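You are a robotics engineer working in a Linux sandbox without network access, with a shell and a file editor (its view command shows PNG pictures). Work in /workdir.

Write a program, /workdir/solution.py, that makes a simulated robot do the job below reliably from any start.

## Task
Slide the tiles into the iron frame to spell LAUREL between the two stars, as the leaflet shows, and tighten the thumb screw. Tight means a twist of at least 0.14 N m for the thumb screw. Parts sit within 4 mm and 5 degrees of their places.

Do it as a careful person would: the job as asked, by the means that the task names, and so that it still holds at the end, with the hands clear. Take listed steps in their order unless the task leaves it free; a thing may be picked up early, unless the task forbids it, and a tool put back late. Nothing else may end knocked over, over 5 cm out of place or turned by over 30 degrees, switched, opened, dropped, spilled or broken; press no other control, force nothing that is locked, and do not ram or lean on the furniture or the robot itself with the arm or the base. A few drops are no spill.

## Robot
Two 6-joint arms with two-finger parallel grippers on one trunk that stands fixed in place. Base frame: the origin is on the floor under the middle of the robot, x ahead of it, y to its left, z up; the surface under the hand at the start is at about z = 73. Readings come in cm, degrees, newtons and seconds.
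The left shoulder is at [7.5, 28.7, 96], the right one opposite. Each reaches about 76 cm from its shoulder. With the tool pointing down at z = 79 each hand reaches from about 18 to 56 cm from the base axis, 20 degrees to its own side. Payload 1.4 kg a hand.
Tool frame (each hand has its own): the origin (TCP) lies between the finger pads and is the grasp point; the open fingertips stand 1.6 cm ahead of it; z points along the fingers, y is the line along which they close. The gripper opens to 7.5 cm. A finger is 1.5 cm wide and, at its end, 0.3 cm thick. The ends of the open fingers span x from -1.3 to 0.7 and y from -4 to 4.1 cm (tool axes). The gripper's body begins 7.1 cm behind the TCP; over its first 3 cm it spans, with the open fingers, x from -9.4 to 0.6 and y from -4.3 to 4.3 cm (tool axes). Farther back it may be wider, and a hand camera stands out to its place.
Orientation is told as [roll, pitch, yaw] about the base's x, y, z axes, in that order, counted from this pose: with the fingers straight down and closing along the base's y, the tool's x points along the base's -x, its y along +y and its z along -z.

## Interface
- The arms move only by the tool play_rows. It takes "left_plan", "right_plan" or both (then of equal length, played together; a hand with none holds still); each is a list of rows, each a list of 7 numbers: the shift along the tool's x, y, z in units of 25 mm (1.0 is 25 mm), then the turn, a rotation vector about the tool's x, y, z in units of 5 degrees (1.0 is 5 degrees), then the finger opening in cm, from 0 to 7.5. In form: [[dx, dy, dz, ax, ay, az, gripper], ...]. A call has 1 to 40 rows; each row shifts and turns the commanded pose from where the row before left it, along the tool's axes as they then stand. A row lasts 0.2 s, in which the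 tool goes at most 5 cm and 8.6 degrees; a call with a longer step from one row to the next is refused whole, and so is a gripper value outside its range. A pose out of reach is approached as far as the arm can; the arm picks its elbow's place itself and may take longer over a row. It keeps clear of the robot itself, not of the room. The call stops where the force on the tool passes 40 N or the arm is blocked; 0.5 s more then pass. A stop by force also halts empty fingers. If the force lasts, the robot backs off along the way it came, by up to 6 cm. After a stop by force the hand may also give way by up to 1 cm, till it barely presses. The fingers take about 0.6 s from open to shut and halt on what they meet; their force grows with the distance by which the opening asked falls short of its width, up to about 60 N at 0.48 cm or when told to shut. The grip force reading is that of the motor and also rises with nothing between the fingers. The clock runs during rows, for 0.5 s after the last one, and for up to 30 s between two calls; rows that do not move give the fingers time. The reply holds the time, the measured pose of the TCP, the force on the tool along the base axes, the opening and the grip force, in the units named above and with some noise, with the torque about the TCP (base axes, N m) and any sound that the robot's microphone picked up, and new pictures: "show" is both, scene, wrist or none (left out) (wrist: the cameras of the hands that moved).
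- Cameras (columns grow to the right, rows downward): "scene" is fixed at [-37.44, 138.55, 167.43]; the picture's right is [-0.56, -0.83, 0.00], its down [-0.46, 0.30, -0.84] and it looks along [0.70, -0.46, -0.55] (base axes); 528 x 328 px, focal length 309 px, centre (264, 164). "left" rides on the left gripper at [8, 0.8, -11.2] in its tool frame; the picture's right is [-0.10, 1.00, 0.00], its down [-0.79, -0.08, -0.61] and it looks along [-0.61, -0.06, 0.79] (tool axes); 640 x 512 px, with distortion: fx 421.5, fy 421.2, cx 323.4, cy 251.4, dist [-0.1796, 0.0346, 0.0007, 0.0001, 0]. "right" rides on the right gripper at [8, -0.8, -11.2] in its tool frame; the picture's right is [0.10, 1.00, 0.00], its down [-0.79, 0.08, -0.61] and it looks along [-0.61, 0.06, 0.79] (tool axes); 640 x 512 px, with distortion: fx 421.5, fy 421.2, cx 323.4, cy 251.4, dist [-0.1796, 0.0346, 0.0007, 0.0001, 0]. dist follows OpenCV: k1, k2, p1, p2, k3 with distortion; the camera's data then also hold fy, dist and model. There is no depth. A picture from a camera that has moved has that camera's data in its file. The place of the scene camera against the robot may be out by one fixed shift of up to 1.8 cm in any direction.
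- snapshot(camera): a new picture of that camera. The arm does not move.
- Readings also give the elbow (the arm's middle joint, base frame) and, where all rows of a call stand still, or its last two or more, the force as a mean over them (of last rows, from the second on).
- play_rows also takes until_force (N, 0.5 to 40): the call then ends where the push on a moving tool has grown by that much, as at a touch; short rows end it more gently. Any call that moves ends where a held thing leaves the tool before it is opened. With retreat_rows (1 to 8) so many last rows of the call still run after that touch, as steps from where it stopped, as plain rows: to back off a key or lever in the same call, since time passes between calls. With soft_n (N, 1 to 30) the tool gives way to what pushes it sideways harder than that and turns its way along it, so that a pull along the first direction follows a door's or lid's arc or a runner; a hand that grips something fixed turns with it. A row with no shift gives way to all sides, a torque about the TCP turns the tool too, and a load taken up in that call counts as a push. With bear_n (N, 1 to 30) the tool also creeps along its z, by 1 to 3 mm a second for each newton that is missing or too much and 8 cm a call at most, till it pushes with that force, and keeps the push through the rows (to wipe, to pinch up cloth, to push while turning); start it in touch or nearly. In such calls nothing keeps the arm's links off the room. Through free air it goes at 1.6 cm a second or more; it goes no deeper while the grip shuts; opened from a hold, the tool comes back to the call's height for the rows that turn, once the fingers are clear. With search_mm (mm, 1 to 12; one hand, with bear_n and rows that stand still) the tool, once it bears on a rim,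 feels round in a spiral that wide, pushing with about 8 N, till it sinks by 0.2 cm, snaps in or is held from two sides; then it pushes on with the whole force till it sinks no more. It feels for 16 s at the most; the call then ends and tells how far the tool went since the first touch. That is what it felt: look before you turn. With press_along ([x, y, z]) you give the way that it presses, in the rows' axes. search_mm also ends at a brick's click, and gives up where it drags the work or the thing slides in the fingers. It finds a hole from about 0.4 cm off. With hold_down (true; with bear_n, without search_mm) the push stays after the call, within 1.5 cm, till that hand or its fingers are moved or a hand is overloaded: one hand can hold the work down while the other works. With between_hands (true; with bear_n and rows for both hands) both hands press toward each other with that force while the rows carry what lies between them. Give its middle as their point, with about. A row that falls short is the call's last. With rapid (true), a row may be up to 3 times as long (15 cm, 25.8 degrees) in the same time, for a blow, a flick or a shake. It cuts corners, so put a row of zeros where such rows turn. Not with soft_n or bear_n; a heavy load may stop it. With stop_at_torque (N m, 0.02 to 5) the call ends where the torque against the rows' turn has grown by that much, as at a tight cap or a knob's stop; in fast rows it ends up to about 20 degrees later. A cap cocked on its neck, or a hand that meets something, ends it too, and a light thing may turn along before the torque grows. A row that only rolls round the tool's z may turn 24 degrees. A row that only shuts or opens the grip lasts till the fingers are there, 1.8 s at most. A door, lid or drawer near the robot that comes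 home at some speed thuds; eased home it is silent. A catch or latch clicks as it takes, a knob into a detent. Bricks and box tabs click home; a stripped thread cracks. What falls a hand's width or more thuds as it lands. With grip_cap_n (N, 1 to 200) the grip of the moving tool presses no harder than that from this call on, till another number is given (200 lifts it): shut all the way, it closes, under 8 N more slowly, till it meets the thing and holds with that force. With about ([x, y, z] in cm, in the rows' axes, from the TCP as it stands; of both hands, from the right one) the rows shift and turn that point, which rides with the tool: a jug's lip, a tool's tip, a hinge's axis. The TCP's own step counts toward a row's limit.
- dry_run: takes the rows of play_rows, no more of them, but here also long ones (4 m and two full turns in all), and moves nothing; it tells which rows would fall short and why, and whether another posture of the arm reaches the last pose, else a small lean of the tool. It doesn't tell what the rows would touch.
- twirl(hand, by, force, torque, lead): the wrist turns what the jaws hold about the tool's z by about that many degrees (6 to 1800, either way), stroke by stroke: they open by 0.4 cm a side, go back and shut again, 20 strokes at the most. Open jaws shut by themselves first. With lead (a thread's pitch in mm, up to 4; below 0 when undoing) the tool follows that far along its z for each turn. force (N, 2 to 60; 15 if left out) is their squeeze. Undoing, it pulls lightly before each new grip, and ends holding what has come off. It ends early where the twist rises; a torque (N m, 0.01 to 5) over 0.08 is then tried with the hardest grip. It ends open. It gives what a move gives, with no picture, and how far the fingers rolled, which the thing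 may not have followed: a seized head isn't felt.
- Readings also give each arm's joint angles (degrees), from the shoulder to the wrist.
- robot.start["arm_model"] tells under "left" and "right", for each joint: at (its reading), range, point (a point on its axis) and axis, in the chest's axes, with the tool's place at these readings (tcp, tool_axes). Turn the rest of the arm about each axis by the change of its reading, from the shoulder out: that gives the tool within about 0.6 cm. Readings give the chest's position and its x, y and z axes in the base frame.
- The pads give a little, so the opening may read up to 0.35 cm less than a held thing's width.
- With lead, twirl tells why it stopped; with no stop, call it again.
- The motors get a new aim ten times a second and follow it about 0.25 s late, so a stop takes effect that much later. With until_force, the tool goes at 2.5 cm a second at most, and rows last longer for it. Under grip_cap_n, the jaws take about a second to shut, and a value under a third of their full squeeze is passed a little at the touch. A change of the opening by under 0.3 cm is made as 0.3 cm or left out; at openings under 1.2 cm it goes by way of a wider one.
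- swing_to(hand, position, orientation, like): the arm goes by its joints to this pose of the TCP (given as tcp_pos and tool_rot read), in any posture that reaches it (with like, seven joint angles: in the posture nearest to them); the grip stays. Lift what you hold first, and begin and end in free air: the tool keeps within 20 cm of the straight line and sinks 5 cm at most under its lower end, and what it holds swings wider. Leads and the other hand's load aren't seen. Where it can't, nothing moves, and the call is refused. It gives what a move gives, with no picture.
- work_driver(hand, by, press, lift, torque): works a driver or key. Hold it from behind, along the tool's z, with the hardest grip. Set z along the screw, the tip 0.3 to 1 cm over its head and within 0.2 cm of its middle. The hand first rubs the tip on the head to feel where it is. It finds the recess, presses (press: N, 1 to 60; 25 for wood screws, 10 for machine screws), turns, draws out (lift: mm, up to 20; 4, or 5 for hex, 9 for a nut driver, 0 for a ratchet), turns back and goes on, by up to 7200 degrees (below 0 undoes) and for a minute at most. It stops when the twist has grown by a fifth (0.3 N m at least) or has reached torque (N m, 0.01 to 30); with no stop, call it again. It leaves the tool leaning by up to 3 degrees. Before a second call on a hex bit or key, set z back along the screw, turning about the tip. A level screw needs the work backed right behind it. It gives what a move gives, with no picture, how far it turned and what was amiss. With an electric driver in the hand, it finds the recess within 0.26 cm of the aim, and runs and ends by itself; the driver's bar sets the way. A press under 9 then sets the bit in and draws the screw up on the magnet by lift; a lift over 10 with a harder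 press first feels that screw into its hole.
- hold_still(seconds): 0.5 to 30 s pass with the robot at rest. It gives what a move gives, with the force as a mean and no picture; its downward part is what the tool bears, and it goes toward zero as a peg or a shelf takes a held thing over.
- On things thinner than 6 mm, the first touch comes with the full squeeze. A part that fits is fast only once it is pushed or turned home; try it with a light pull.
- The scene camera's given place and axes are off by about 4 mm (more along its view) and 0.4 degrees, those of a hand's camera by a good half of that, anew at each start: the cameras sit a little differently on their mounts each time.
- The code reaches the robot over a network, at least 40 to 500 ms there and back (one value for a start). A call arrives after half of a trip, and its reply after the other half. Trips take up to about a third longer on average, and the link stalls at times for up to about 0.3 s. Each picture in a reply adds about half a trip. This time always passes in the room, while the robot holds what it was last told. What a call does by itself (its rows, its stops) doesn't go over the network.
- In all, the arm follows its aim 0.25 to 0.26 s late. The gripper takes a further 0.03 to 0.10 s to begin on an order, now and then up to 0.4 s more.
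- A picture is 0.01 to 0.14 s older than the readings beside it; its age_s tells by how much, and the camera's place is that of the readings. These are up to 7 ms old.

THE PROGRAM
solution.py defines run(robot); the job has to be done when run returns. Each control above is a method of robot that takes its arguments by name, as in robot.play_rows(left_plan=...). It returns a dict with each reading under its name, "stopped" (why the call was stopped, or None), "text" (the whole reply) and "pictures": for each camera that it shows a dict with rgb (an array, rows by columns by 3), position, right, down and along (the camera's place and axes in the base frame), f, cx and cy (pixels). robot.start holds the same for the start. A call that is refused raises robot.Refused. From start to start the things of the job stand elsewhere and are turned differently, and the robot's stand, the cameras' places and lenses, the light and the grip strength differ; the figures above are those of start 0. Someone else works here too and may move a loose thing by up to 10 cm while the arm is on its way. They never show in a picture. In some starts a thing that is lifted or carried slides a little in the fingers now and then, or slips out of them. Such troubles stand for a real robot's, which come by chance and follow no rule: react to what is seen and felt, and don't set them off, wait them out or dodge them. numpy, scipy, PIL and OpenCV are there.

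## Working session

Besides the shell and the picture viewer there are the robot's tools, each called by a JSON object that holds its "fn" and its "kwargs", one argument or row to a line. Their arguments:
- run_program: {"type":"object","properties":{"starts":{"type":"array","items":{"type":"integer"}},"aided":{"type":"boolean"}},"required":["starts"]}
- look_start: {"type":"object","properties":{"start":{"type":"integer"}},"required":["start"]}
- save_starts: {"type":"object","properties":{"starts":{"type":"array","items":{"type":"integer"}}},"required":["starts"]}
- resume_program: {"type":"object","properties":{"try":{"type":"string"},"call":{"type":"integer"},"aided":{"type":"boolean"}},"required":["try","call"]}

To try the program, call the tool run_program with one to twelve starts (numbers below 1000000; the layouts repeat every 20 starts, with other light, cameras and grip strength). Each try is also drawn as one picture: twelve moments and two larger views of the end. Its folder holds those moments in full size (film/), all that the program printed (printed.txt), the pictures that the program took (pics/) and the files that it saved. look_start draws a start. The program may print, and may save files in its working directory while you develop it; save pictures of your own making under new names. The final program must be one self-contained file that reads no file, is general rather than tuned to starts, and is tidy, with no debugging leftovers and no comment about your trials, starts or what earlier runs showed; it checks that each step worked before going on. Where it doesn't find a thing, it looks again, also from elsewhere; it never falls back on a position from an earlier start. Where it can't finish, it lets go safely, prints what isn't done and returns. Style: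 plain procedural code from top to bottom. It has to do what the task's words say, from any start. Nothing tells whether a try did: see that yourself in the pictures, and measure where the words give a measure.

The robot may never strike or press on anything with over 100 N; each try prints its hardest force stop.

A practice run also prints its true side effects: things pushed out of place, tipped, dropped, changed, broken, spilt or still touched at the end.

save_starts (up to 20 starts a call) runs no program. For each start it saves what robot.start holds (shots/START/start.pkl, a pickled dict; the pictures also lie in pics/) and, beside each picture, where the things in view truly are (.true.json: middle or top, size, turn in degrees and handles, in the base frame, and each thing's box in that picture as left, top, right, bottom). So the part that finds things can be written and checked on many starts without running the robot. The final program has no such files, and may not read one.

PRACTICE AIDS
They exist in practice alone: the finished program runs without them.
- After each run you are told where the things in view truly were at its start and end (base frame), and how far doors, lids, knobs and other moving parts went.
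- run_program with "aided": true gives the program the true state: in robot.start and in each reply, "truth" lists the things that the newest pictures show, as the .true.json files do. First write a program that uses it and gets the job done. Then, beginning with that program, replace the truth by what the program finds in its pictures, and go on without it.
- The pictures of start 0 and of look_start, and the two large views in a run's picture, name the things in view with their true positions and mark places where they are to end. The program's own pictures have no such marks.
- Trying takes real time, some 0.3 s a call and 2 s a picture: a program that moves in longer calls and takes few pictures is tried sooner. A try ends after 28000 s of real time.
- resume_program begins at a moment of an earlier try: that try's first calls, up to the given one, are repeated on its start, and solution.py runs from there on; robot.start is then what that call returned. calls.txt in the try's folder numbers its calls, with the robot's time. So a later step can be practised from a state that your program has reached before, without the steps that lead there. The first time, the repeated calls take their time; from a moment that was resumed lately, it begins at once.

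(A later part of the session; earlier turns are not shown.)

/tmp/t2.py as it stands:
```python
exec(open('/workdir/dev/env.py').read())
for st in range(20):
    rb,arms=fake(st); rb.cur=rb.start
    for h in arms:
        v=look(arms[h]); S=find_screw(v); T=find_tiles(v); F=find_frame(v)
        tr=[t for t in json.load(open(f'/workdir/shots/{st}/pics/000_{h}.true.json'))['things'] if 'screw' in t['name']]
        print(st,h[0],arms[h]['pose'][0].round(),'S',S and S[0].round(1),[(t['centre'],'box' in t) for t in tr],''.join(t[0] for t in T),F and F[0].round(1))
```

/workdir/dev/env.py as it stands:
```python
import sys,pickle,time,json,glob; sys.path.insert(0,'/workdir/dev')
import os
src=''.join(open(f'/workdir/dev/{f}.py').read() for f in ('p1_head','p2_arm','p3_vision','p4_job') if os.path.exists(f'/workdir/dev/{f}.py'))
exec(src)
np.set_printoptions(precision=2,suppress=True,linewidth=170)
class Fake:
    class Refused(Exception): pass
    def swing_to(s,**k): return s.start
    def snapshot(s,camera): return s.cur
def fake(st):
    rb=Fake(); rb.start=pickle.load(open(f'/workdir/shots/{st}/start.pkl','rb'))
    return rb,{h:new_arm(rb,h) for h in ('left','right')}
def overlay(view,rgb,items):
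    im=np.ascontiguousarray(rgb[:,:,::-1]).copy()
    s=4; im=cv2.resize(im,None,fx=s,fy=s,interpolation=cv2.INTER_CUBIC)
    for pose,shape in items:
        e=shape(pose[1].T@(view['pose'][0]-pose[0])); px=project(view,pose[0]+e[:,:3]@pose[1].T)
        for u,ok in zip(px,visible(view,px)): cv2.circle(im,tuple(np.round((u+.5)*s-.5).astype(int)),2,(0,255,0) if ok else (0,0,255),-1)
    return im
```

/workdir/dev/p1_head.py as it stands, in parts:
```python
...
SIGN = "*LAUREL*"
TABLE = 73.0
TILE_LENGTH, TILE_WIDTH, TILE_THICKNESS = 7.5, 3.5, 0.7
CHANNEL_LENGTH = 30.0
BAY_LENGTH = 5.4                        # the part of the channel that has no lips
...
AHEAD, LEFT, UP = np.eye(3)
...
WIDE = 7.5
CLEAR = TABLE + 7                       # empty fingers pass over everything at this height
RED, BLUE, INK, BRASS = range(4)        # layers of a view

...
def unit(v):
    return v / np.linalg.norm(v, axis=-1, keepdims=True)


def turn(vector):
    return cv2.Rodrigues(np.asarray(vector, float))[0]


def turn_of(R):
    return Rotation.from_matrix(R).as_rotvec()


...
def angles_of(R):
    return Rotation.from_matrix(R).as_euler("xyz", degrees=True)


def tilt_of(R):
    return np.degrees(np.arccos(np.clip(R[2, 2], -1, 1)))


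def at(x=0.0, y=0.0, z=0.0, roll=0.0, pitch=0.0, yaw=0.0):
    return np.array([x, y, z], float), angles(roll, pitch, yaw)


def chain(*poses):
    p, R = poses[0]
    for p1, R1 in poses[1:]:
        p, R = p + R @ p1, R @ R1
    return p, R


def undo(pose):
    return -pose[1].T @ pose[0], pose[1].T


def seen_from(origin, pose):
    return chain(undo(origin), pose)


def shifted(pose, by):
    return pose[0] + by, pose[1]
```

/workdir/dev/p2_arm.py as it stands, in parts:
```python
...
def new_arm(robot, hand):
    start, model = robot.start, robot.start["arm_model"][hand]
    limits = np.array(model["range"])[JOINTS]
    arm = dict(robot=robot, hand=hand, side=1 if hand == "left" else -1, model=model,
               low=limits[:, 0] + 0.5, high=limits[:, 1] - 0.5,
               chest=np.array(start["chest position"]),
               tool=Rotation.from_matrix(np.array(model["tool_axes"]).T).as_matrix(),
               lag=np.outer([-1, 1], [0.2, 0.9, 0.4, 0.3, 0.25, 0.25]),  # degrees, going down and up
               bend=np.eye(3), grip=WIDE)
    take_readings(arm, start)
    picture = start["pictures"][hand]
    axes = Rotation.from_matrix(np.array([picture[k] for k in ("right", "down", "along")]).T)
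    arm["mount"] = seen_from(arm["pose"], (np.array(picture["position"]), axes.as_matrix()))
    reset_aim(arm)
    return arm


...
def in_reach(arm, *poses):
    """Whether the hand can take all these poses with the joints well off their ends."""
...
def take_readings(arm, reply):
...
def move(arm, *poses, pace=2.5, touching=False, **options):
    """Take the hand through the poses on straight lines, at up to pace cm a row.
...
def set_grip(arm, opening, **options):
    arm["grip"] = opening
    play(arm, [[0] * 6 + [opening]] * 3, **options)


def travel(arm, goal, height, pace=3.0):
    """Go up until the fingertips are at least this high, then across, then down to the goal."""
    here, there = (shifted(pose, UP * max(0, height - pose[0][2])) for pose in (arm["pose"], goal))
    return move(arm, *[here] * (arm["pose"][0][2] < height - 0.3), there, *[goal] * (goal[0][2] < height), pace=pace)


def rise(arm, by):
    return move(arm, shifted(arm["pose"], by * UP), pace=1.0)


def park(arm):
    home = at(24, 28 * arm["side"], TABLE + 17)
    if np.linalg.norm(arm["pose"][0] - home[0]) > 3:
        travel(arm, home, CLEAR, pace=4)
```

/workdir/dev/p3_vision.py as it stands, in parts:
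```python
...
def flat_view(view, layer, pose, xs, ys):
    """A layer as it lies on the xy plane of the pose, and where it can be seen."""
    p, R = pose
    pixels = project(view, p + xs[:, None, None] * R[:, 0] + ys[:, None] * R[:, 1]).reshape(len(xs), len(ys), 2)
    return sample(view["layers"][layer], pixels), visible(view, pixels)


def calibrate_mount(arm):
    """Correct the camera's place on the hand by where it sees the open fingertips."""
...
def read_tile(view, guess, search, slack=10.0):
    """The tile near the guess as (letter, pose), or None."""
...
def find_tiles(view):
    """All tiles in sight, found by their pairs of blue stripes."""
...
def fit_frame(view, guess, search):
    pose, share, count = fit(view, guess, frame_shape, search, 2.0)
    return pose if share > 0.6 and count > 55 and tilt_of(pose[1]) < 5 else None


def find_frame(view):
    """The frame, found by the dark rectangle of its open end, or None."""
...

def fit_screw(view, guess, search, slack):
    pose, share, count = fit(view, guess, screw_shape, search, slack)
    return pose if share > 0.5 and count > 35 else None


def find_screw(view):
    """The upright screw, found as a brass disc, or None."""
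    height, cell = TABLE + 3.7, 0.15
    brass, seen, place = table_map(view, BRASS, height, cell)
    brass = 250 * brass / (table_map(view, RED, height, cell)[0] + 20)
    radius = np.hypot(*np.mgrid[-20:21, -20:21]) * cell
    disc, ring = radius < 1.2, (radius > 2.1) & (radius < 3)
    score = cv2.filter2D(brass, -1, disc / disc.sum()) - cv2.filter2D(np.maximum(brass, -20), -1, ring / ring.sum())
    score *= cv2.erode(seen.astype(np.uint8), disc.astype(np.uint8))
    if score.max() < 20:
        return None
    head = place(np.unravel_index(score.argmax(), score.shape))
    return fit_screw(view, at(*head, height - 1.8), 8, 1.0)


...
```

```bash
cd /workdir; python - <<'EOF'
p='dev/p3_vision.py'; s=open(p).read()
old=s[s.index('def fit_screw'):s.index('def find_screw')]
new='''def fit_screw(view, guess, search, slack):
    pose, share, count = fit(view, guess, screw_shape, search, slack)
    span = np.linspace(-0.7, 0.7, 8)
    (brass, seen), (red, _) = (flat_view(view, layer, chain(pose, at(z=1.8)), span, span) for layer in (BRASS, RED))
    solid = seen.any() and np.median((brass / (red + 20))[seen]) > 0.15
    return pose if share > 0.6 and count > 35 and solid else None


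'''
s=s.replace(old,new)
s=s.replace('''    return pose if share > 0.6 and count > 55 and tilt_of(pose[1]) < 5 else None''',
'''    return at(*pose[0], yaw=angles_of(pose[1])[2]) if share > 0.6 and count > 55 and tilt_of(pose[1]) < 5 else None''')
open(p,'w').write(s)
EOF
cat > dev/p4_job.py <<'EOF'


# ---------------------------------------------------------------- looking round

class Stuck(Exception):
    """The job cannot go on."""


def take_arm(job, hand):
    """The arm of this hand, once the other one is out of its way."""
    park(job["left" if hand == "right" else "right"])
    return job[hand]


def apart(a, b):
    return np.linalg.norm((a[0] - b[0])[:2])


def forget_tile(job, pose):
    job["tiles"] = [tile for tile in job["tiles"] if apart(tile[1], pose) > 2.5]


def note_tile(job, letter, pose):
    forget_tile(job, pose)
    job["tiles"].append((letter, pose))


def loose_tiles(job, letter):
    """The known tiles with this letter that are not yet at home in the frame."""
    def at_home(pose):
        x, y, z = seen_from(job["frame"], pose)[0]
        return abs(x) < 1.5 and z < 1.6 and CHANNEL_LENGTH - job["placed"] * TILE_WIDTH < y < CHANNEL_LENGTH
    return [pose for name, pose in job["tiles"] if name == letter and not at_home(pose)]


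def scan(job, arm):
    """Note all that this hand's camera sees. The first tiles seen also tell how its readings lean."""
    view = look(arm)
    tiles = find_tiles(view)
    if len(tiles) > 1 and not arm["levelled"]:
        up = unit(np.median([pose[1][:, 2] for _, pose in tiles], axis=0))
        arm.update(bend=turn(np.cross(up, UP)), levelled=True)
        take_readings(arm, arm["reply"])
        view["pose"] = chain(arm["pose"], arm["mount"])
        tiles = find_tiles(view)
    for tile in tiles:
        note_tile(job, *tile)
    job["screw"] = find_screw(view) or job["screw"]
    if arm["hand"] == "right":
        job["frame"] = find_frame(view) or job["frame"]


def view_of(arm, x, y):
    """A pose from which the camera sees this place and its surroundings below the fingertips."""
    poses = [chain(at(x, y, TABLE + 3, pitch=-pitch), at(-4, 0, 18)) for pitch in (10, 15, 20, 25, 30)]
    return next((pose for pose in poses if in_reach(arm, pose)), None)


def search(job, what, found, near=None):
    """Look over the table from one place after another, beginning near a given pose, until found()."""
    places = [(x, side * y) for x, y in ((52, 22), (46, 10), (60, 28), (34, 8), (44, 40), (60, 8), (32, 28))
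              for side in (1, -1)]
    if near:
        places = [near[0][:2]] + sorted(places, key=lambda place: np.linalg.norm(near[0][:2] - place))
    for x, y in places:
        if found():
            return
        hand = "left" if y > 4 else "right"
        pose = view_of(job[hand], x, y)
        if pose:
            arm = take_arm(job, hand)
            arm["grip"] = WIDE
            travel(arm, pose, CLEAR, pace=4)
            scan(job, arm)
    if not found():
        raise Stuck(what + " is nowhere to be seen")


def measure_frame(job, view):
    """Bring the frame's pose up to date from a close picture. True if it shows the frame."""
    frame = fit_frame(view, job["frame"], 24) or find_frame(view)
    job["frame"] = frame or job["frame"]
    return frame is not None


def measure_tile(view, letter, guess):
    """The pose of the tile with this letter that lies at the guess or near it, or None."""
    tile = read_tile(view, guess, 30)
    if tile and tile[0] == letter:
        return tile[1]
    poses = [pose for name, pose in find_tiles(view) if name == letter and apart(pose, guess) < 3]
    return poses[0] if poses else None


# ---------------------------------------------------------------- tiles

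def tile_grasps(flips=(0,)):
    """Poses of the hand on a tile. Leaning the fingers forward lets the arm reach farther."""
    return [chain(at(yaw=flip), at(-0.5, 0, 0.1 - TILE_THICKNESS, pitch=-lean))
            for lean in (22, 28, 34, 12) for flip in flips]


def backed_off(pose, by=3.5):
    return chain(pose, at(z=by))


def can_take(arm, tile, grasp):
    return in_reach(arm, chain(tile, grasp), backed_off(chain(tile, grasp)))


def grasp_for_frame(job, tile):
    """A grasp with which the right hand can take this tile and set it into the frame, or None."""
    bay = chain(job["frame"], at(0, 3, TILE_THICKNESS, pitch=NOSE_DOWN))
    return next((grasp for grasp in tile_grasps() if can_take(job["right"], tile, grasp)
                 and in_reach(job["right"], chain(bay, grasp))), None)


def is_seated(job, tile):
    """Whether the tile lies upright on the floor of the channel."""
    p, R = seen_from(job["frame"], tile)
    ends = p + np.outer([-1, 1], R[:, 0]) * TILE_LENGTH / 2
    return (abs(p[0]) < 0.4 and 0.5 < p[1] < CHANNEL_LENGTH and R[0, 0] > 0.995
            and ends[:, 2].max() < TILE_THICKNESS + 0.25)


def hover_over(job, arm, letter, tile, grasp):
    """Bring the open hand over the tile and give its pose as seen from there, or None."""
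    forget_tile(job, tile)
    arm["grip"] = TILE_WIDTH + 2
    travel(arm, backed_off(chain(tile, grasp)), CLEAR)
    view = look(arm)
    if arm["hand"] == "right" and abs(seen_from(job["frame"], tile)[0][0]) < 1.5:
        job["frame"] = fit_frame(view, job["frame"], 24) or job["frame"]
    seen = measure_tile(view, letter, tile)
    if seen is None:
        search(job, f"the {letter} tile", lambda: loose_tiles(job, letter), near=tile)
    else:
        note_tile(job, letter, seen)
    return seen


def pick_tile(job, arm, letter, tile, grasp):
    """Take the tile below the hand and lift it. Gives its pose in the hand, or None."""
    move(arm, backed_off(chain(tile, grasp), 1.8), chain(tile, grasp), pace=1.0)
    for _ in range(3):
        tile = measure_tile(look(arm), letter, tile)
        if tile is None:
            break
        miss = tile[1].T @ (arm["pose"][0] - chain(tile, grasp)[0])
        if abs(miss[0]) < 0.5 and abs(miss[1]) < 0.4 and abs(miss[2]) < 0.15:
            break
        move(arm, chain(tile, grasp), pace=1.0, touching=True)
    if tile is not None:
        set_grip(arm, 0, grip_cap_n=TILE_SQUEEZE)
        if abs(arm["width"] - TILE_WIDTH) < 0.45 and rise(arm, max(1.2, CARRY - arm["pose"][0][2])):
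            lifted = measure_tile(look(arm), letter, chain(arm["pose"], undo(grasp)))
            if lifted and np.linalg.norm(seen_from(lifted, arm["pose"])[0] - grasp[0]) < 1.5:
                forget_tile(job, tile)
                return seen_from(arm["pose"], lifted)
    return None


def let_go(arm):
    """Open the fingers a little and lift them clear."""
    set_grip(arm, min(WIDE, max(arm["width"] + 1, TILE_WIDTH + 1)))
    rise(arm, 2.5)


def lost_tile(job, arm, letter):
    """Withdraw from a tile that is not held as it should be, and find where it lies now."""
    where = arm["pose"]
    if abs(arm["width"] - TILE_WIDTH) < 0.45:
        move(arm, (np.r_[where[0][:2], TABLE], where[1]), pace=0.5, touching=True, until_force=8)
    let_go(arm)
    job["tiles"] = [tile for tile in job["tiles"] if tile[0] != letter or apart(tile[1], where) > 6]
    known = len(loose_tiles(job, letter))
    search(job, f"the {letter} tile", lambda: len(loose_tiles(job, letter)) > known, near=where)


def plan_relay(job, tile):
    """A hand, a grasp and a pose on the free table from which the right hand can go on with the tile."""
    others = [pose for _, pose in job["tiles"] if apart(pose, tile) > 1] + [job["screw"]] * bool(job["screw"])
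    spots = [at(job["frame"][0][0] - 15, y, TABLE + TILE_THICKNESS, yaw=yaw)
             for y in (0, -9, 9) for yaw in (0, 45, -45, 90, -90)]
    spots = [spot for spot in spots if all(apart(spot, other) > 8.5 for other in others)]
    for hand in ("left", "right") if tile[0][1] > 0 else ("right", "left"):
        for grasp in tile_grasps(flips=(0, 180)):
            if can_take(job[hand], tile, grasp):
                for spot in spots:
                    if can_take(job[hand], spot, grasp) and grasp_for_frame(job, spot):
                        return hand, grasp, spot
    raise Stuck("a tile lies out of reach")


def relay_tile(job, letter, tile):
    """Move a tile that is too far or the wrong way round to the free table in front of the frame."""
    hand, grasp, spot = plan_relay(job, tile)
    arm = take_arm(job, hand)
    tile = hover_over(job, arm, letter, tile, grasp)
    if tile is None:
        return
    held = pick_tile(job, arm, letter, tile, grasp)
    if held:
        goal = chain(spot, undo(held))
        if travel(arm, shifted(goal, 1.2 * UP), CARRY, pace=2.5):
            move(arm, shifted(goal, -0.5 * UP), pace=0.5, touching=True)
            note_tile(job, letter, chain(arm["pose"], held))
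            return let_go(arm)
    lost_tile(job, arm, letter)


def seat_tile(job, arm, letter, held):
    """Set the held tile into the open bay: far end first, up against the far wall, then level.

    Gives the tile's pose after letting go, or None if it did not get that far.
    """
    room = min(BAY_LENGTH, home_of(job["placed"]) + TILE_WIDTH / 2 - 0.5)
    y = room - TILE_WIDTH / 2 - 0.65

    def hand_at(x, z, pitch):
        far_edge = at(TILE_LENGTH / 2, 0, -TILE_THICKNESS)
        return chain(job["frame"], at(TILE_LENGTH / 2 + x, y, z, pitch=pitch), undo(far_edge), undo(held))

    if not travel(arm, hand_at(-0.35, 2.0, NOSE_DOWN), CARRY, pace=2.5):
        return None
    for height in (1.0, 1.0, 1.0, 1.0):
        view = look(arm)
        tile = measure_tile(view, letter, chain(arm["pose"], held))
        if tile is None or not measure_frame(job, view):
            return None
        held = seen_from(arm["pose"], tile)
        miss = hand_at(-0.35, height, NOSE_DOWN)[0] - arm["pose"][0]
        if np.abs(miss[:2]).max() < 0.2 and abs(miss[2]) < 0.5:
            break
        if not move(arm, hand_at(-0.35, height, NOSE_DOWN), pace=0.8):
            return None
    move(arm, hand_at(-0.35, -0.3, NOSE_DOWN), hand_at(0.4, -0.3, NOSE_DOWN), hand_at(0.4, -0.3, 0),
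         pace=0.4, touching=True)
    set_grip(arm, PUSH_OPENING)
    view = look(arm)
    measure_frame(job, view)
    return measure_tile(view, letter, chain(job["frame"], at(0, y, TILE_THICKNESS)))


def home_of(index):
    return CHANNEL_LENGTH - (index + 0.5) * TILE_WIDTH


def pusher(arm, frame, y, height):
    """The hand's pose with the right fingertip here in the channel and the left one above the tiles."""
    for lean in range(17, 50, 2):
        pose = chain(frame, at(-0.4, y, height, roll=lean, pitch=-max(22, 0.8 * lean)), at(y=PUSH_OPENING / 2))
        if in_reach(arm, pose):
            return pose
    raise Stuck("the end of the frame is out of reach")


def push_home(job, arm, letter, tile):
    """Slide a seated tile along the channel until it meets the others. True if it is seen to be there."""
    home, arm["grip"], pressed = home_of(job["placed"]), PUSH_OPENING, False
    for _ in range(9):
        x, y, z = seen_from(job["frame"], tile)[0]
        if pressed and y > home - 0.7:
            return True
        frame = chain(job["frame"], at(x, 0, z - TILE_THICKNESS))
        side, goal = y - TILE_WIDTH / 2, home - TILE_WIDTH / 2 + 1.0
        tip = seen_from(frame, chain(arm["pose"], at(y=-arm["width"] / 2)))[0]
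        if tip[2] > 0.55 or not -1.0 < tip[1] - side < 0.15:
            rise(arm, max(0.0, 1.3 - tip[2]))
            move(arm, pusher(arm, frame, side - 0.6, 1.3), pusher(arm, frame, side - 0.6, 0.2), pace=1.0)
        elif tip[1] < side - 0.15:
            move(arm, pusher(arm, frame, tip[1], 0.2), pace=1.0, touching=True)
        steps = np.ceil((goal - side) / 8)
        free = move(arm, pusher(arm, frame, side + (goal - side) / max(steps, 1), 0.2),
                    pace=0.7, touching=True, until_force=14)
        pressed = steps <= 1 or not free
        tip = seen_from(frame, chain(arm["pose"], at(y=-arm["width"] / 2)))[0]
        view = look(arm)
        tile = (measure_tile(view, letter, chain(frame, at(0, min(home, tip[1] + TILE_WIDTH / 2), TILE_THICKNESS)))
                or measure_tile(view, letter, tile))
        if tile is None:
            break
    return False


def insert_tile(job, letter):
    """One go at the next tile, from wherever it lies. True once it is at home."""
    search(job, f"the {letter} tile", lambda: loose_tiles(job, letter))
    tile = min(loose_tiles(job, letter), key=lambda pose: (not is_seated(job, pose),
                                                          grasp_for_frame(job, pose) is None, -pose[0][0]))
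    grasp = grasp_for_frame(job, tile)
    if grasp is None:
        relay_tile(job, letter, tile)
        return False
    arm = take_arm(job, "right")
    tile = hover_over(job, arm, letter, tile, grasp)
    if tile is None:
        return False
    if not is_seated(job, tile):
        held = pick_tile(job, arm, letter, tile, grasp)
        tile = held and seat_tile(job, arm, letter, held)
    if tile and is_seated(job, tile):
        forget_tile(job, tile)
        if push_home(job, arm, letter, tile):
            move(arm, shifted(arm["pose"], -0.6 * job["frame"][1][:, 1]), pace=1.0, touching=True)
            return True
    lost_tile(job, arm, letter)
    return False


# ---------------------------------------------------------------- the job

def prepare(job):
    for hand in ("left", "right"):
        park(job[hand])
        calibrate_mount(job[hand])
    search(job, "the frame", lambda: job["frame"] and job["left"]["levelled"] and job["right"]["levelled"])


def run(robot):
    job = dict(left=new_arm(robot, "left"), right=new_arm(robot, "right"), tiles=[], frame=None, screw=None, placed=0)
    try:
        prepare(job)
        for letter in SIGN:
            if not any(insert_tile(job, letter) for _ in range(8)):
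                raise Stuck(f"the {letter} tile does not go in")
            job["placed"] += 1
    except (Stuck, robot.Refused) as trouble:
        print("Not finished:", trouble)
    park(job["right"])
    park(job["left"])
EOF
python - <<'EOF'
p='/workdir/dev/p1_head.py'; s=open(p).read()
s=s.replace('RED, BLUE, INK','''CARRY = TABLE + 4.9                     # fingertip height at which a held tile passes over everything
TILE_SQUEEZE = 30
NOSE_DOWN = 6                           # degrees by which a tile's far end leads into the channel
PUSH_OPENING = TILE_WIDTH + 0.9
RED, BLUE, INK''')
open(p,'w').write(s)
p='/workdir/dev/p2_arm.py'; s=open(p).read()
s=s.replace('bend=np.eye(3), grip=WIDE)','bend=np.eye(3), levelled=False, grip=WIDE)')
open(p,'w').write(s)
EOF
cat > dev/tail.py <<'EOF'


# ================================================================ development harness
import pickle as _pickle, time as _time, sys as _sys, traceback as _tb
np.set_printoptions(precision=2, suppress=True, linewidth=200)
_LOG = dict(views=[], n=0, t=0, truth=None)
def _f(pose): return 'None' if not pose else '(%.2f %.2f %.2f | %.1f %.1f %.1f)' % (*pose[0], *angles_of(pose[1]))
def _say(*a): print('[%d %.0fs]' % (_LOG['n'], _LOG['t']), *a)
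class _Proxy:
    def __init__(s, r): s._r = r; s.start = r.start; s.Refused = r.Refused
    def __getattr__(s, name):
        def call(**k):
            _LOG['n'] += 1
            try: r = getattr(s._r, name)(**k)
            except s.Refused as e:
                _say('REFUSED', name, e); raise
            _LOG['t'] = r.get('t', _LOG['t']); _LOG['last'] = r
            if r.get('truth'): _LOG['truth'] = r['truth']
            extra = [l for l in r['text'].split('\n') if not l.startswith(('left_', 'right_', 'chest', 't:', 'truth', 'pictures'))]
            if r.get('stopped') or name in ('twirl',) or any('sound' in l or 'heard' in l for l in extra) or _LOG['n'] < 0: _say('REPLY', name, r.get('stopped'), ' / '.join(extra)[:500])
            return r
        return call
_look = look
def look(arm):
    v = _look(arm)
    _LOG['views'].append(dict(n=_LOG['n'], hand=arm['hand'], pose=arm['pose'], mount=arm['mount'], width=arm['width'], by=_sys._getframe(1).f_code.co_name,
        lens={k: x for k, x in _LOG['last']['pictures'][arm['hand']].items() if k != 'rgb'}, truth=_LOG['truth'], frame=_LOG.get('job', {}).get('frame'), fits=[]))
    return v
_fit = fit
def fit(view, guess, shape, search=10, slack=5.0):
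    r = _fit(view, guess, shape, search, slack)
    if _LOG['views']: _LOG['views'][-1]['fits'].append((shape.__name__, guess, search, slack, r))
    return r
def _trace(name, show):
    f = globals()[name]
    def g(*a, **k):
        r = f(*a, **k)
        t = show(r, *a, **k)
        if t: _say(name, t)
        return r
    globals()[name] = g
def _rel(p): return _f(seen_from(_LOG['job']['frame'], p)) if p else 'None'
def _lastfit(): 
    f = _LOG['views'][-1]['fits']; return ' '.join('%s:%.2f/%d' % (x[0][0], x[4][1], x[4][2]) for x in f[-4:])
def _mt(r, view, letter, guess):
    arm = _LOG['job'][_LOG['views'][-1]['hand']]
    return '%s %s hand-in-tile %s in-frame %s w %.2f F %s %s' % (_LOG['views'][-1]['by'], letter, _f(r and seen_from(r, arm['pose'])), _rel(r), arm['width'], arm['reply'][arm['hand'] + '_wrist_force'], _lastfit())
_trace('measure_tile', _mt)
_trace('measure_frame', lambda r, job, view: None if r else 'FAILED ' + _lastfit())
_trace('calibrate_mount', lambda r, arm: '%s %s' % (r, arm['mount'][0]))
_trace('scan', lambda r, job, arm: '%s bend %s tiles %s frame %s screw %s' % (arm['hand'], np.degrees(turn_of(arm['bend'])), ' '.join('%s(%.1f %.1f %.1f %.0f)' % (l, *p[0], angles_of(p[1])[2]) for l, p in job['tiles']), _f(job['frame']), job['screw'] and job['screw'][0]))
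_trace('insert_tile', lambda r, job, letter: '%s -> %s' % (letter, r))
_lost = lost_tile
def lost_tile(job, arm, letter):
    _say('LOST', letter, 'w', arm['width']); return _lost(job, arm, letter)
_prepare = prepare
def prepare(job):
    _LOG['job'] = job; return _prepare(job)
_run = run
def run(robot):
    try:
        (globals().get('experiment') or _run)(_Proxy(robot))
    except Exception:
        print('EXCEPTION', _tb.format_exc())
    _say('END')
    _pickle.dump(_LOG['views'], open('views.pkl', 'wb'))
EOF
cat > dev/build.sh <<'EOF'
#!/bin/bash
# build.sh [extra files]  -> solution.py
cd /workdir/dev
{ cat p1_head.py; echo; cat p2_arm.py; echo; echo; cat p3_vision.py p4_job.py; for f in "$@"; do cat $f; done; } > ../solution.py
python -c "import ast,sys; ast.parse(open('/workdir/solution.py').read())" && wc -l ../solution.py
EOF
chmod +x dev/build.sh; echo 'SIGN = "*LA"' > /tmp/short.py; dev/build.sh tail.py /tmp/short.py; python /tmp/t2.py | grep -v "S None"
```

```text
984 ../solution.py
15 r [ 33. -20.  95.] S [ 65.1 -25.6  73.7] [([64.4, -24.0, 76.1], True)] L [ 46.9 -14.6  74.7]
```

{"fn": "run_program", "kwargs": {
  "starts": [0],
  "aided": true
}}

```text
start 0: the program ran to its end; ended at 2 s after 2 calls; force stops 0; side effects: none; picture: runs/005_start0/film.png
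truly, at the start (base frame, cm): star tile middle [56.1, 27.5, 75.6], turned -88.0 degrees; letter l tile middle [45.4, -15.5, 75.6], turned -93.0 degrees; letter a tile middle [56.1, -22.5, 75.6], turned -89.0 degrees; letter u tile middle [45.4, 34.5, 75.6], turned 88.0 degrees; letter r tile middle [56.1, -15.5, 75.6], turned -92.0 degrees; letter e tile middle [45.4, -22.5, 75.6], turned -87.0 degrees; letter l tile middle [56.1, 34.5, 75.6], turned 91.0 degrees; star tile middle [45.4, 27.5, 75.6], turned -91.0 degrees; iron frame middle [46.9, 6.0, 75.3], turned -90.0 degrees; tile work board middle [55.4, 6.0, 74.2], turned -90.0 degrees
truly, at the end (base frame, cm): star tile middle [56.1, 27.5, 75.6], turned -88.0 degrees; letter l tile middle [45.4, -15.5, 75.6], turned -93.0 degrees; letter a tile middle [56.1, -22.5, 75.6], turned -89.0 degrees; letter u tile middle [45.4, 34.5, 75.6], turned 88.0 degrees; letter r tile middle [56.1, -15.5, 75.6], turned -92.0 degrees; letter e tile middle [45.4, -22.5, 75.6], turned -87.0 degrees; letter l tile middle [56.1, 34.5, 75.6], turned 91.0 degrees; star tile middle [45.4, 27.5, 75.6], turned -91.0 degrees; iron frame middle [46.9, 6.0, 75.3], turned -90.0 degrees; tile work board middle [55.4, 6.0, 74.2], turned -90.0 degrees
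EXCEPTION Traceback (most recent call last):
  File "solution.py", line 979, in run
    (globals().get('experiment') or _run)(_Proxy(robot))
    ~~~~~~~~~~~~~~~~~~~~~~~~~~~~~~~~~~~~~^^^^^^^^^^^^^^^
  File "solution.py", line 909, in run
    prepare(job)
    ~~~~~~~^^^^^
  File "solution.py", line 975, in prepare
    _LOG['job'] = job; return _prepare(job)
                              ~~~~~~~~^^^^^
  File "solution.py", line 901, in prepare
    park(job[hand])
    ~~~~^^^^^^^^^^^
  File "solution.py", line 253, in park
    travel(arm, home, CLEAR, pace=4)
    ~~~~~~^^^^^^^^^^^^^^^^^^^^^^^^^^
  File "solution.py", line 243, in travel
    return move(arm, *[here] * (arm["pose"][0][2] < height - 0.3), there, *[goal] * (goal[0][2] < height), pace=pace)
                      ~~~~~~~^~~~~~~~~~~~~~~~~~~~~~~~~~~~~~~~~~~~
TypeError: can't multiply sequence by non-int of type 'numpy.bool'

[2 2s] END
```

```bash
cd /workdir; python - <<'EOF'
p='dev/p2_arm.py'; s=open(p).read()
old=s[s.index('    here, there = (shifted'):s.index('def rise(arm')]
new='''    way = [shifted(pose, UP * (height - pose[0][2])) for pose in (arm["pose"], goal) if pose[0][2] < height - 0.2]
    return move(arm, *way, goal, pace=pace)


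'''
s=s.replace(old,new); open(p,'w').write(s)
EOF
dev/build.sh tail.py /tmp/short.py
```

```text
984 ../solution.py
```

{"fn": "run_program", "kwargs": {
  "starts": [0],
  "aided": true
}}

```text
start 0: the program ran to its end; ended at 333 s after 199 calls; force stops 0; side effects: sign frame was pushed out of place; picture: runs/006_start0/film.png
truly, at the start (base frame, cm): star tile middle [56.1, 27.5, 75.6], turned -88.0 degrees; letter l tile middle [45.4, -15.5, 75.6], turned -93.0 degrees; letter a tile middle [56.1, -22.5, 75.6], turned -89.0 degrees; letter u tile middle [45.4, 34.5, 75.6], turned 88.0 degrees; letter r tile middle [56.1, -15.5, 75.6], turned -92.0 degrees; letter e tile middle [45.4, -22.5, 75.6], turned -87.0 degrees; letter l tile middle [56.1, 34.5, 75.6], turned 91.0 degrees; star tile middle [45.4, 27.5, 75.6], turned -91.0 degrees; iron frame middle [46.9, 6.0, 75.3], turned -90.0 degrees; tile work board middle [55.4, 6.0, 74.2], turned -90.0 degrees
truly, at the end (base frame, cm): star tile middle [45.2, -6.2, 76.0], turned -91.0 degrees; letter l tile middle [37.2, -16.0, 74.3], turned -90.0 degrees; letter a tile middle [56.1, -22.5, 75.6], turned -89.0 degrees; letter u tile middle [45.4, 34.5, 75.6], turned 88.0 degrees; letter r tile middle [56.1, -15.5, 75.6], turned -92.0 degrees; letter e tile middle [45.4, -22.5, 75.6], turned -87.0 degrees; letter l tile middle [56.1, 34.5, 75.6], turned 91.0 degrees; star tile middle [45.4, 27.5, 75.6], turned -91.0 degrees; thumb screw middle [64.4, -19.0, 76.1], turned -90.0 degrees; iron frame middle [45.5, 1.1, 75.7], turned -92.0 degrees; tile work board middle [55.4, 6.0, 74.2], turned -90.0 degrees
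6 0.4) w 5.51 F [0.8, 0.8, 2.5] t:0.89/116
[178 301s] measure_tile pick_tile * hand-in-tile (-0.34 -0.01 -0.60 | -0.1 -22.2 -0.1) in-frame (-1.34 2.90 2.20 | -2.2 -0.0 -0.3) w 3.40 F [0.2, 1.1, -6.1] t:0.84/76
[180 303s] measure_tile seat_tile * hand-in-tile (-0.34 -0.01 -0.60 | -0.1 -22.2 -0.1) in-frame (-1.11 2.64 1.86 | -0.9 7.7 -0.2) w 3.40 F [-2.9, -0.7, -2.3] t:0.83/76
[180 303s] measure_frame FAILED t:0.83/76 f:0.37/61
[180 303s] LOST * w 3.4
[181 306s] REPLY play_rows stopped in row 7 (right hand): the force on the tool changed by as much as was asked; the commanded pose now lies on the row's line, as far along as the tool got right joints allow a turn about the tool's z of: [80.0, -150.0] / stopped in row 7 (right hand): the force on the tool changed by as much as was asked; the commanded pose now lies on the row's line, as far along as the tool got
[186 312s] scan right bend [-0.76  0.19  0.  ] tiles *(44.9 27.6 75.7 0) L(55.4 34.7 75.6 -178) R(56.2 -15.8 76.3 -3) L(45.5 -15.7 75.6 -2) A(55.7 -22.3 76.1 -0) E(45.1 -22.2 75.9 2) frame (44.93 -13.76 75.67 | 0.0 0.0 -2.7) screw [ 65.14 -19.31  74.66]
[188 313s] scan right bend [-0.76  0.19  0.  ] tiles *(44.9 27.6 75.7 0) L(55.4 34.7 75.6 -178) L(45.5 -15.7 75.6 -2) A(55.7 -22.3 76.1 -0) E(45.3 -22.4 75.9 2) R(55.9 -15.6 76.4 -3) frame (45.18 -13.99 75.62 | 0.0 0.0 -2.8) screw [ 65.14 -19.31  74.66]
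[190 315s] scan right bend [-0.76  0.19  0.  ] tiles *(44.9 27.6 75.7 0) L(55.4 34.7 75.6 -178) L(45.5 -15.7 75.6 -2) A(55.7 -22.3 76.1 -0) E(45.3 -22.4 75.9 2) R(55.9 -15.6 76.4 -3) frame (45.01 -14.00 75.57 | 0.0 0.0 -2.5) screw [ 65.14 -19.31  74.66]
[192 318s] scan right bend [-0.76  0.19  0.  ] tiles *(44.9 27.6 75.7 0) L(55.4 34.7 75.6 -178) L(45.5 -15.7 75.6 -2) E(45.3 -22.4 75.9 2) A(56.1 -22.6 75.9 -0) R(56.1 -15.5 76.1 -3) frame (45.01 -14.00 75.57 | 0.0 0.0 -2.5) screw [ 64.66 -19.33  74.8 ]
[195 325s] scan left bend [2.55 0.19 0.  ] tiles L(45.5 -15.7 75.6 -2) E(45.3 -22.4 75.9 2) *(44.9 27.5 75.7 0) L(55.3 34.7 75.7 -178) R(56.2 -15.2 76.2 -1) A(56.2 -22.0 76.3 1) frame (45.01 -14.00 75.57 | 0.0 0.0 -2.5) screw [ 65.47 -19.32  74.37]
[198 330s] scan right bend [-0.76  0.19  0.  ] tiles L(45.5 -15.7 75.6 -2) E(45.3 -22.4 75.9 2) *(44.9 27.5 75.7 0) L(55.3 34.7 75.7 -178) *(45.8 -6.2 76.2 -2) A(56.2 -22.7 76.1 -0) R(56.2 -15.8 76.3 -3) frame (45.01 -14.00 75.57 | 0.0 0.0 -2.5) screw [ 65.25 -19.31  74.53]
[198 330s] insert_tile * -> False
Not finished: the * tile does not go in
[199 333s] END
```

```bash
cd /workdir; head -60 runs/006_start0/printed.txt | cut -c1-260; head -12 runs/006_start0/calls.txt | cut -c1-150; ls runs/006_start0/pics | grep png | head -30 | tr '\n' ' '
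```

```text
[4 4s] calibrate_mount True [-7.44  0.64 12.85]
[6 7s] calibrate_mount True [-7.59 -0.64 12.76]
[8 10s] scan left bend [2.55 0.19 0.  ] tiles *(56.1 27.9 76.0 3) L(56.1 34.9 75.8 -178) frame None screw None
[11 15s] scan right bend [-0.76  0.19  0.  ] tiles *(56.1 27.9 76.0 3) L(56.1 34.9 75.8 -178) L(45.7 -15.6 76.0 -4) A(56.2 -22.7 76.2 -0) R(56.3 -15.8 76.3 -3) frame (47.42 -9.25 75.02 | 0.0 0.0 -1.1) screw [ 65.49 -19.27  74.39]
[14 22s] measure_tile hover_over * hand-in-tile (-2.32 -0.21 2.34 | -0.3 -20.2 0.4) in-frame (8.20 37.53 1.04 | 0.1 -0.9 4.0) w 5.51 F [-2.9, -0.3, 0.6] t:0.97/126
[16 25s] measure_tile pick_tile * hand-in-tile (-0.60 -0.02 -0.49 | 0.0 -21.5 -0.0) in-frame (8.21 37.54 1.02 | 0.0 -1.1 3.8) w 5.51 F [-1.9, -1.4, 0.6] t:0.98/128
[19 28s] measure_tile pick_tile * hand-in-tile (-0.42 0.02 -0.57 | 0.1 -22.0 -0.2) in-frame (7.93 37.49 3.05 | 0.2 -0.4 3.9) w 3.40 F [-1.3, 0.4, -1.5] t:0.94/87
[23 40s] insert_tile * -> False
[26 48s] measure_tile hover_over * hand-in-tile (-2.18 -0.94 3.33 | -0.3 -21.7 2.2) in-frame (-15.17 10.22 -1.23 | 0.9 0.2 -1.0) w 5.51 F [-0.3, 0.1, 1.2] t:0.97/126
[28 51s] measure_tile pick_tile * hand-in-tile (-0.76 -0.00 0.18 | -0.1 -21.8 0.5) in-frame (-14.95 10.14 -1.30 | 0.8 -0.1 -1.3) w 5.51 F [-0.7, -1.5, 0.4] t:0.98/127
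[30 52s] measure_tile pick_tile * hand-in-tile (-0.43 -0.11 -0.11 | -0.2 -22.1 0.1) in-frame (-15.02 10.13 -1.30 | 0.8 0.0 -1.3) w 5.51 F [-0.8, -1.4, 1.4] t:0.93/121
[32 54s] measure_tile pick_tile * hand-in-tile (-0.70 -0.31 -0.28 | -0.4 -21.6 0.1) in-frame (-15.10 10.23 -1.30 | 0.9 -0.0 -1.0) w 5.51 F [-0.1, -1.8, 0.6] t:0.93/121
[36 59s] measure_tile pick_tile * hand-in-tile (-0.41 -0.02 -0.06 | -0.3 -21.9 0.2) in-frame (-15.10 10.02 3.52 | 0.7 -0.0 -1.2) w 3.40 F [-0.3, -0.5, -1.7] t:0.84/83
[38 62s] measure_tile seat_tile * hand-in-tile (-0.35 -0.02 -0.11 | -0.4 -22.3 0.1) in-frame (-0.44 2.70 3.54 | -0.5 6.4 -0.1) w 3.40 F [-3.8, -2.9, -1.1] t:0.96/94
[40 63s] measure_tile seat_tile * hand-in-tile (-0.34 -0.01 -0.12 | -0.3 -22.3 0.1) in-frame (-0.30 2.79 2.47 | -0.5 6.5 -0.0) w 3.40 F [-0.5, -0.3, 0.8] t:0.97/95
[42 65s] measure_tile seat_tile * hand-in-tile (-0.35 -0.02 -0.11 | -0.3 -22.3 0.0) in-frame (-0.46 2.83 2.33 | -0.3 6.4 -0.1) w 3.40 F [1.7, 0.5, -0.3] t:0.96/95
[44 66s] measure_tile seat_tile * hand-in-tile (-0.35 -0.02 -0.11 | -0.4 -22.3 0.0) in-frame (-0.47 2.75 2.05 | -0.3 6.4 -0.0) w 3.40 F [-0.1, -0.1, 1.0] t:0.98/97
[48 72s] measure_tile seat_tile * hand-in-tile (-0.14 -0.04 -0.06 | -0.7 -21.7 0.2) in-frame (0.03 3.11 0.75 | 0.5 -0.6 -0.2) w 4.39 F [1.8, 1.0, 0.2] f:0.68/112 t:0.95/123
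[52 80s] measure_tile push_home * hand-in-tile None in-frame None w 4.39 F [-0.7, -1.4, -0.3] t:0.18/19
[52 80s] measure_tile push_home * hand-in-tile None in-frame None w 4.39 F [-0.7, -1.4, -0.3] t:0.18/19 t:0.49/63
[52 80s] LOST * w 4.39
[56 85s] scan right bend [-0.76  0.19  0.  ] tiles L(56.1 34.9 75.8 -178) A(56.2 -22.7 76.2 -0) L(45.0 -15.2 75.9 -4) *(46.6 -4.2 76.2 -2) R(55.6 -15.4 76.1 -3) frame (46.66 -9.00 75.06 | 0.0 0.0 -0.9) screw [ 65.49 -19.27  74.39]
[56 85s] insert_tile * -> False
[58 88s] measure_tile hover_over * hand-in-tile (-2.05 0.18 3.33 | -0.1 -21.1 0.3) in-frame (-0.09 4.72 0.88 | 0.4 -0.1 -0.7) w 5.64 F [-2.3, -0.9, 0.4] f:0.76/147 t:0.95/124
[62 96s] measure_tile push_home * hand-in-tile None in-frame None w 4.35 F [-1.6, -1.5, 0.4] t:0.23/17
[62 96s] measure_tile push_home * hand-in-tile None in-frame None w 4.35 F [-1.6, -1.5, 0.4] t:0.23/17 t:0.43/55
[62 96s] LOST * w 4.35
[66 102s] scan right bend [-0.76  0.19  0.  ] tiles L(56.1 34.9 75.8 -178) A(56.2 -22.7 76.2 -0) L(44.9 -15.2 75.9 -4) *(46.5 -3.0 76.2 -2) R(55.6 -15.4 76.0 -3) frame (46.64 -9.00 75.07 | 0.0 0.0 -1.0) screw [ 64.6  -19.59  74.35]
[66 102s] insert_tile * -> False
[68 105s] measure_tile hover_over * hand-in-tile (-2.01 0.21 3.35 | -0.6 -21.1 0.1) in-frame (-0.09 5.90 0.87 | 0.6 -0.3 -0.6) w 5.58 F [-0.5, 1.2, 0.6] f:0.78/159 t:0.92/119
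[72 114s] measure_tile push_home * hand-in-tile None in-frame None w 4.35 F [-2.7, -1.8, 0.6] t:0.12/15
[72 114s] measure_tile push_home * hand-in-tile (-0.57 7.38 0.30 | 16.3 -21.8 1.1) in-frame (-0.34 6.58 0.82 | 0.9 -0.3 -1.0) w 4.35 F [-2.7, -1.8, 0.6] t:0.12/15 t:0.92/120
[76 124s] measure_tile push_home * hand-in-tile None in-frame None w 4.35 F [-2.9, -2.4, 1.1] t:0.10/12
[76 124s] measure_tile push_home * hand-in-tile (-0.80 7.46 0.34 | 16.2 -22.0 1.5) in-frame (-0.40 6.95 0.81 | 0.9 -0.2 -1.4) w 4.35 F [-2.9, -2.4, 1.1] t:0.10/12 t:0.91/118
[80 134s] measure_tile push_home * hand-in-tile None in-frame None w 4.35 F [-2.4, -2.1, -0.3] t:0.22/21
[80 134s] measure_tile push_home * hand-in-tile (-0.89 7.72 0.35 | 16.3 -22.1 1.6) in-frame (-0.38 7.00 0.85 | 0.9 -0.3 -1.4) w 4.35 F [-2.4, -2.1, -0.3] t:0.22/21 t:0.91/118
[84 144s] measure_tile push_home * hand-in-tile None in-frame None w 4.35 F [-2.0, -1.5, 0.0] t:0.12/13
[84 144s] measure_tile push_home * hand-in-tile (-0.88 7.52 0.32 | 16.3 -22.3 1.6) in-frame (-0.38 7.27 0.81 | 0.9 -0.2 -1.2) w 4.35 F [-2.0, -1.5, 0.0] t:0.12/13 t:0.91/118
[88 155s] measure_tile push_home * hand-in-tile None in-frame None w 4.35 F [-2.5, -1.6, 0.1] t:0.11/12
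[88 155s] measure_tile push_home * hand-in-tile (-0.78 7.22 0.35 | 16.3 -22.1 1.7) in-frame (-0.41 7.72 0.84 | 0.8 -0.2 -1.4) w 4.35 F [-2.5, -1.6, 0.1] t:0.11/12 t:0.86/112
[92 164s] measure_tile push_home * hand-in-tile None in-frame None w 4.35 F [-1.8, -1.3, 0.0] t:0.07/9
[92 164s] measure_tile push_home * hand-in-tile (-0.94 7.38 0.38 | 16.6 -22.0 1.6) in-frame (-0.41 7.81 0.82 | 0.8 -0.2 -1.4) w 4.35 F [-1.8, -1.3, 0.0] t:0.07/9 t:0.89/116
[96 174s] measure_tile push_home * hand-in-tile None in-frame None w 4.35 F [-0.9, -2.0, 0.4] t:0.10/11
[96 174s] measure_tile push_home * hand-in-tile (-0.84 7.25 0.35 | 16.4 -21.9 1.7) in-frame (-0.42 7.99 0.86 | 0.8 -0.2 -1.3) w 4.35 F [-0.9, -2.0, 0.4] t:0.10/11 t:0.90/117
[100 184s] measure_tile push_home * hand-in-tile None in-frame None w 4.35 F [-1.9, -2.2, -0.5] t:0.11/11
[100 184s] measure_tile push_home * hand-in-tile (-0.83 7.38 0.32 | 16.2 -22.1 1.7) in-frame (-0.39 7.98 0.86 | 0.9 -0.2 -1.4) w 4.35 F [-1.9, -2.2, -0.5] t:0.11/11 t:0.90/117
[104 194s] measure_tile push_home * hand-in-tile None in-frame None w 4.35 F [-2.1, -2.1, 0.4] t:0.13/15
[104 194s] measure_tile push_home * hand-in-tile (-0.82 7.06 0.31 | 16.4 -22.1 1.7) in-frame (-0.42 8.26 0.86 | 0.7 -0.2 -1.4) w 4.35 F [-2.1, -2.1, 0.4] t:0.13/15 t:0.87/113
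[104 194s] LOST * w 4.35
[109 205s] scan left bend [2.55 0.19 0.  ] tiles L(56.1 34.9 75.8 -178) *(44.6 27.5 75.7 0) L(45.5 -15.6 76.1 -2) *(46.7 -1.3 75.9 -1) R(56.2 -15.3 76.0 -1) A(56.2 -22.2 76.1 2) frame (46.94 -9.01 75.12 | 0.0 0.0 -1.3) screw [ 64.6  -19.59  74.35]
[109 205s] insert_tile * -> False
[112 213s] measure_tile hover_over * hand-in-tile (-1.75 -0.23 3.10 | -1.5 -20.7 2.7) in-frame (-0.16 7.91 0.96 | 0.6 -0.3 -1.5) w 5.34 F [0.7, 1.2, 0.7] f:0.84/194 t:0.87/113
[114 216s] measure_tile pick_tile * hand-in-tile (-0.38 0.28 -0.27 | 0.4 -22.3 0.2) in-frame (-0.03 7.72 0.89 | 0.6 -0.3 -1.9) w 5.34 F [-2.3, -2.5, 0.7] t:0.90/117
[116 217s] measure_tile pick_tile * hand-in-tile (-0.60 0.04 -0.61 | 0.2 -22.1 -0.2) in-frame (0.02 7.70 0.93 | 0.5 -0.5 -2.0) w 5.34 F [0.9, 1.4, 0.7] t:0.92/119
[119 220s] measure_tile pick_tile * hand-in-tile (-0.64 -0.01 -0.60 | -0.0 -21.9 -0.2) in-frame (-0.04 7.66 1.37 | 0.5 -0.2 -1.8) w 3.40 F [3.2, 1.7, -9.1] t:0.89/80
[121 223s] measure_tile seat_tile * hand-in-tile (-0.67 -0.01 -0.58 | 0.1 -20.8 -0.2) in-frame (-0.77 3.09 1.63 | -0.4 5.8 -0.3) w 3.40 F [0.4, 1.4, -4.7] t:0.88/79
[121 223s] measure_frame FAILED t:0.88/79 f:0.33/56
[121 223s] LOST * w 3.4
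[122 225s] REPLY play_rows stopped in row 5 (right hand): the force on the tool changed by as much as was asked; the commanded pose now lies on the row's line, as far along as the tool got right joints allow a turn about the tool's z of: [80.0, -150.0] / stopp
[127 232s] scan right bend [-0.76  0.19  0.  ] tiles L(56.1 34.9 75.8 -178) *(44.6 27.5 75.7 0) R(56.2 -15.3 76.0 -1) A(56.2 -22.2 76.1 2) L(45.2 -15.1 76.1 -4) frame (46.83 -8.78 75.06 | 0.0 0.0 -1.1) screw [ 64.6  -19.59  74.35]
1 1.3 s swing_to
2 2.1 s swing_to
3 4.5 s play_rows
4 4.5 s snapshot
5 6.8 s play_rows
6 6.9 s snapshot
7 9.5 s play_rows
8 9.6 s snapshot
9 12.4 s play_rows
10 15.0 s play_rows
11 15.1 s snapshot
12 18.0 s play_rows
000_left.png 000_right.png 000_scene.png 004_left.png 007_right.png 009_left.png 013_right.png 017_left.png 020_left.png 023_left.png 032_right.png 035_right.png 037_right.png 039_right.png 044_right.png 047_right.png 049_right.png 051_right.png 053_right.png 058_right.png 064_right.png 069_right.png 071_right.png 076_right.png 081_right.png 084_right.png 089_right.png 094_right.png 099_right.png 104_right.png 
```

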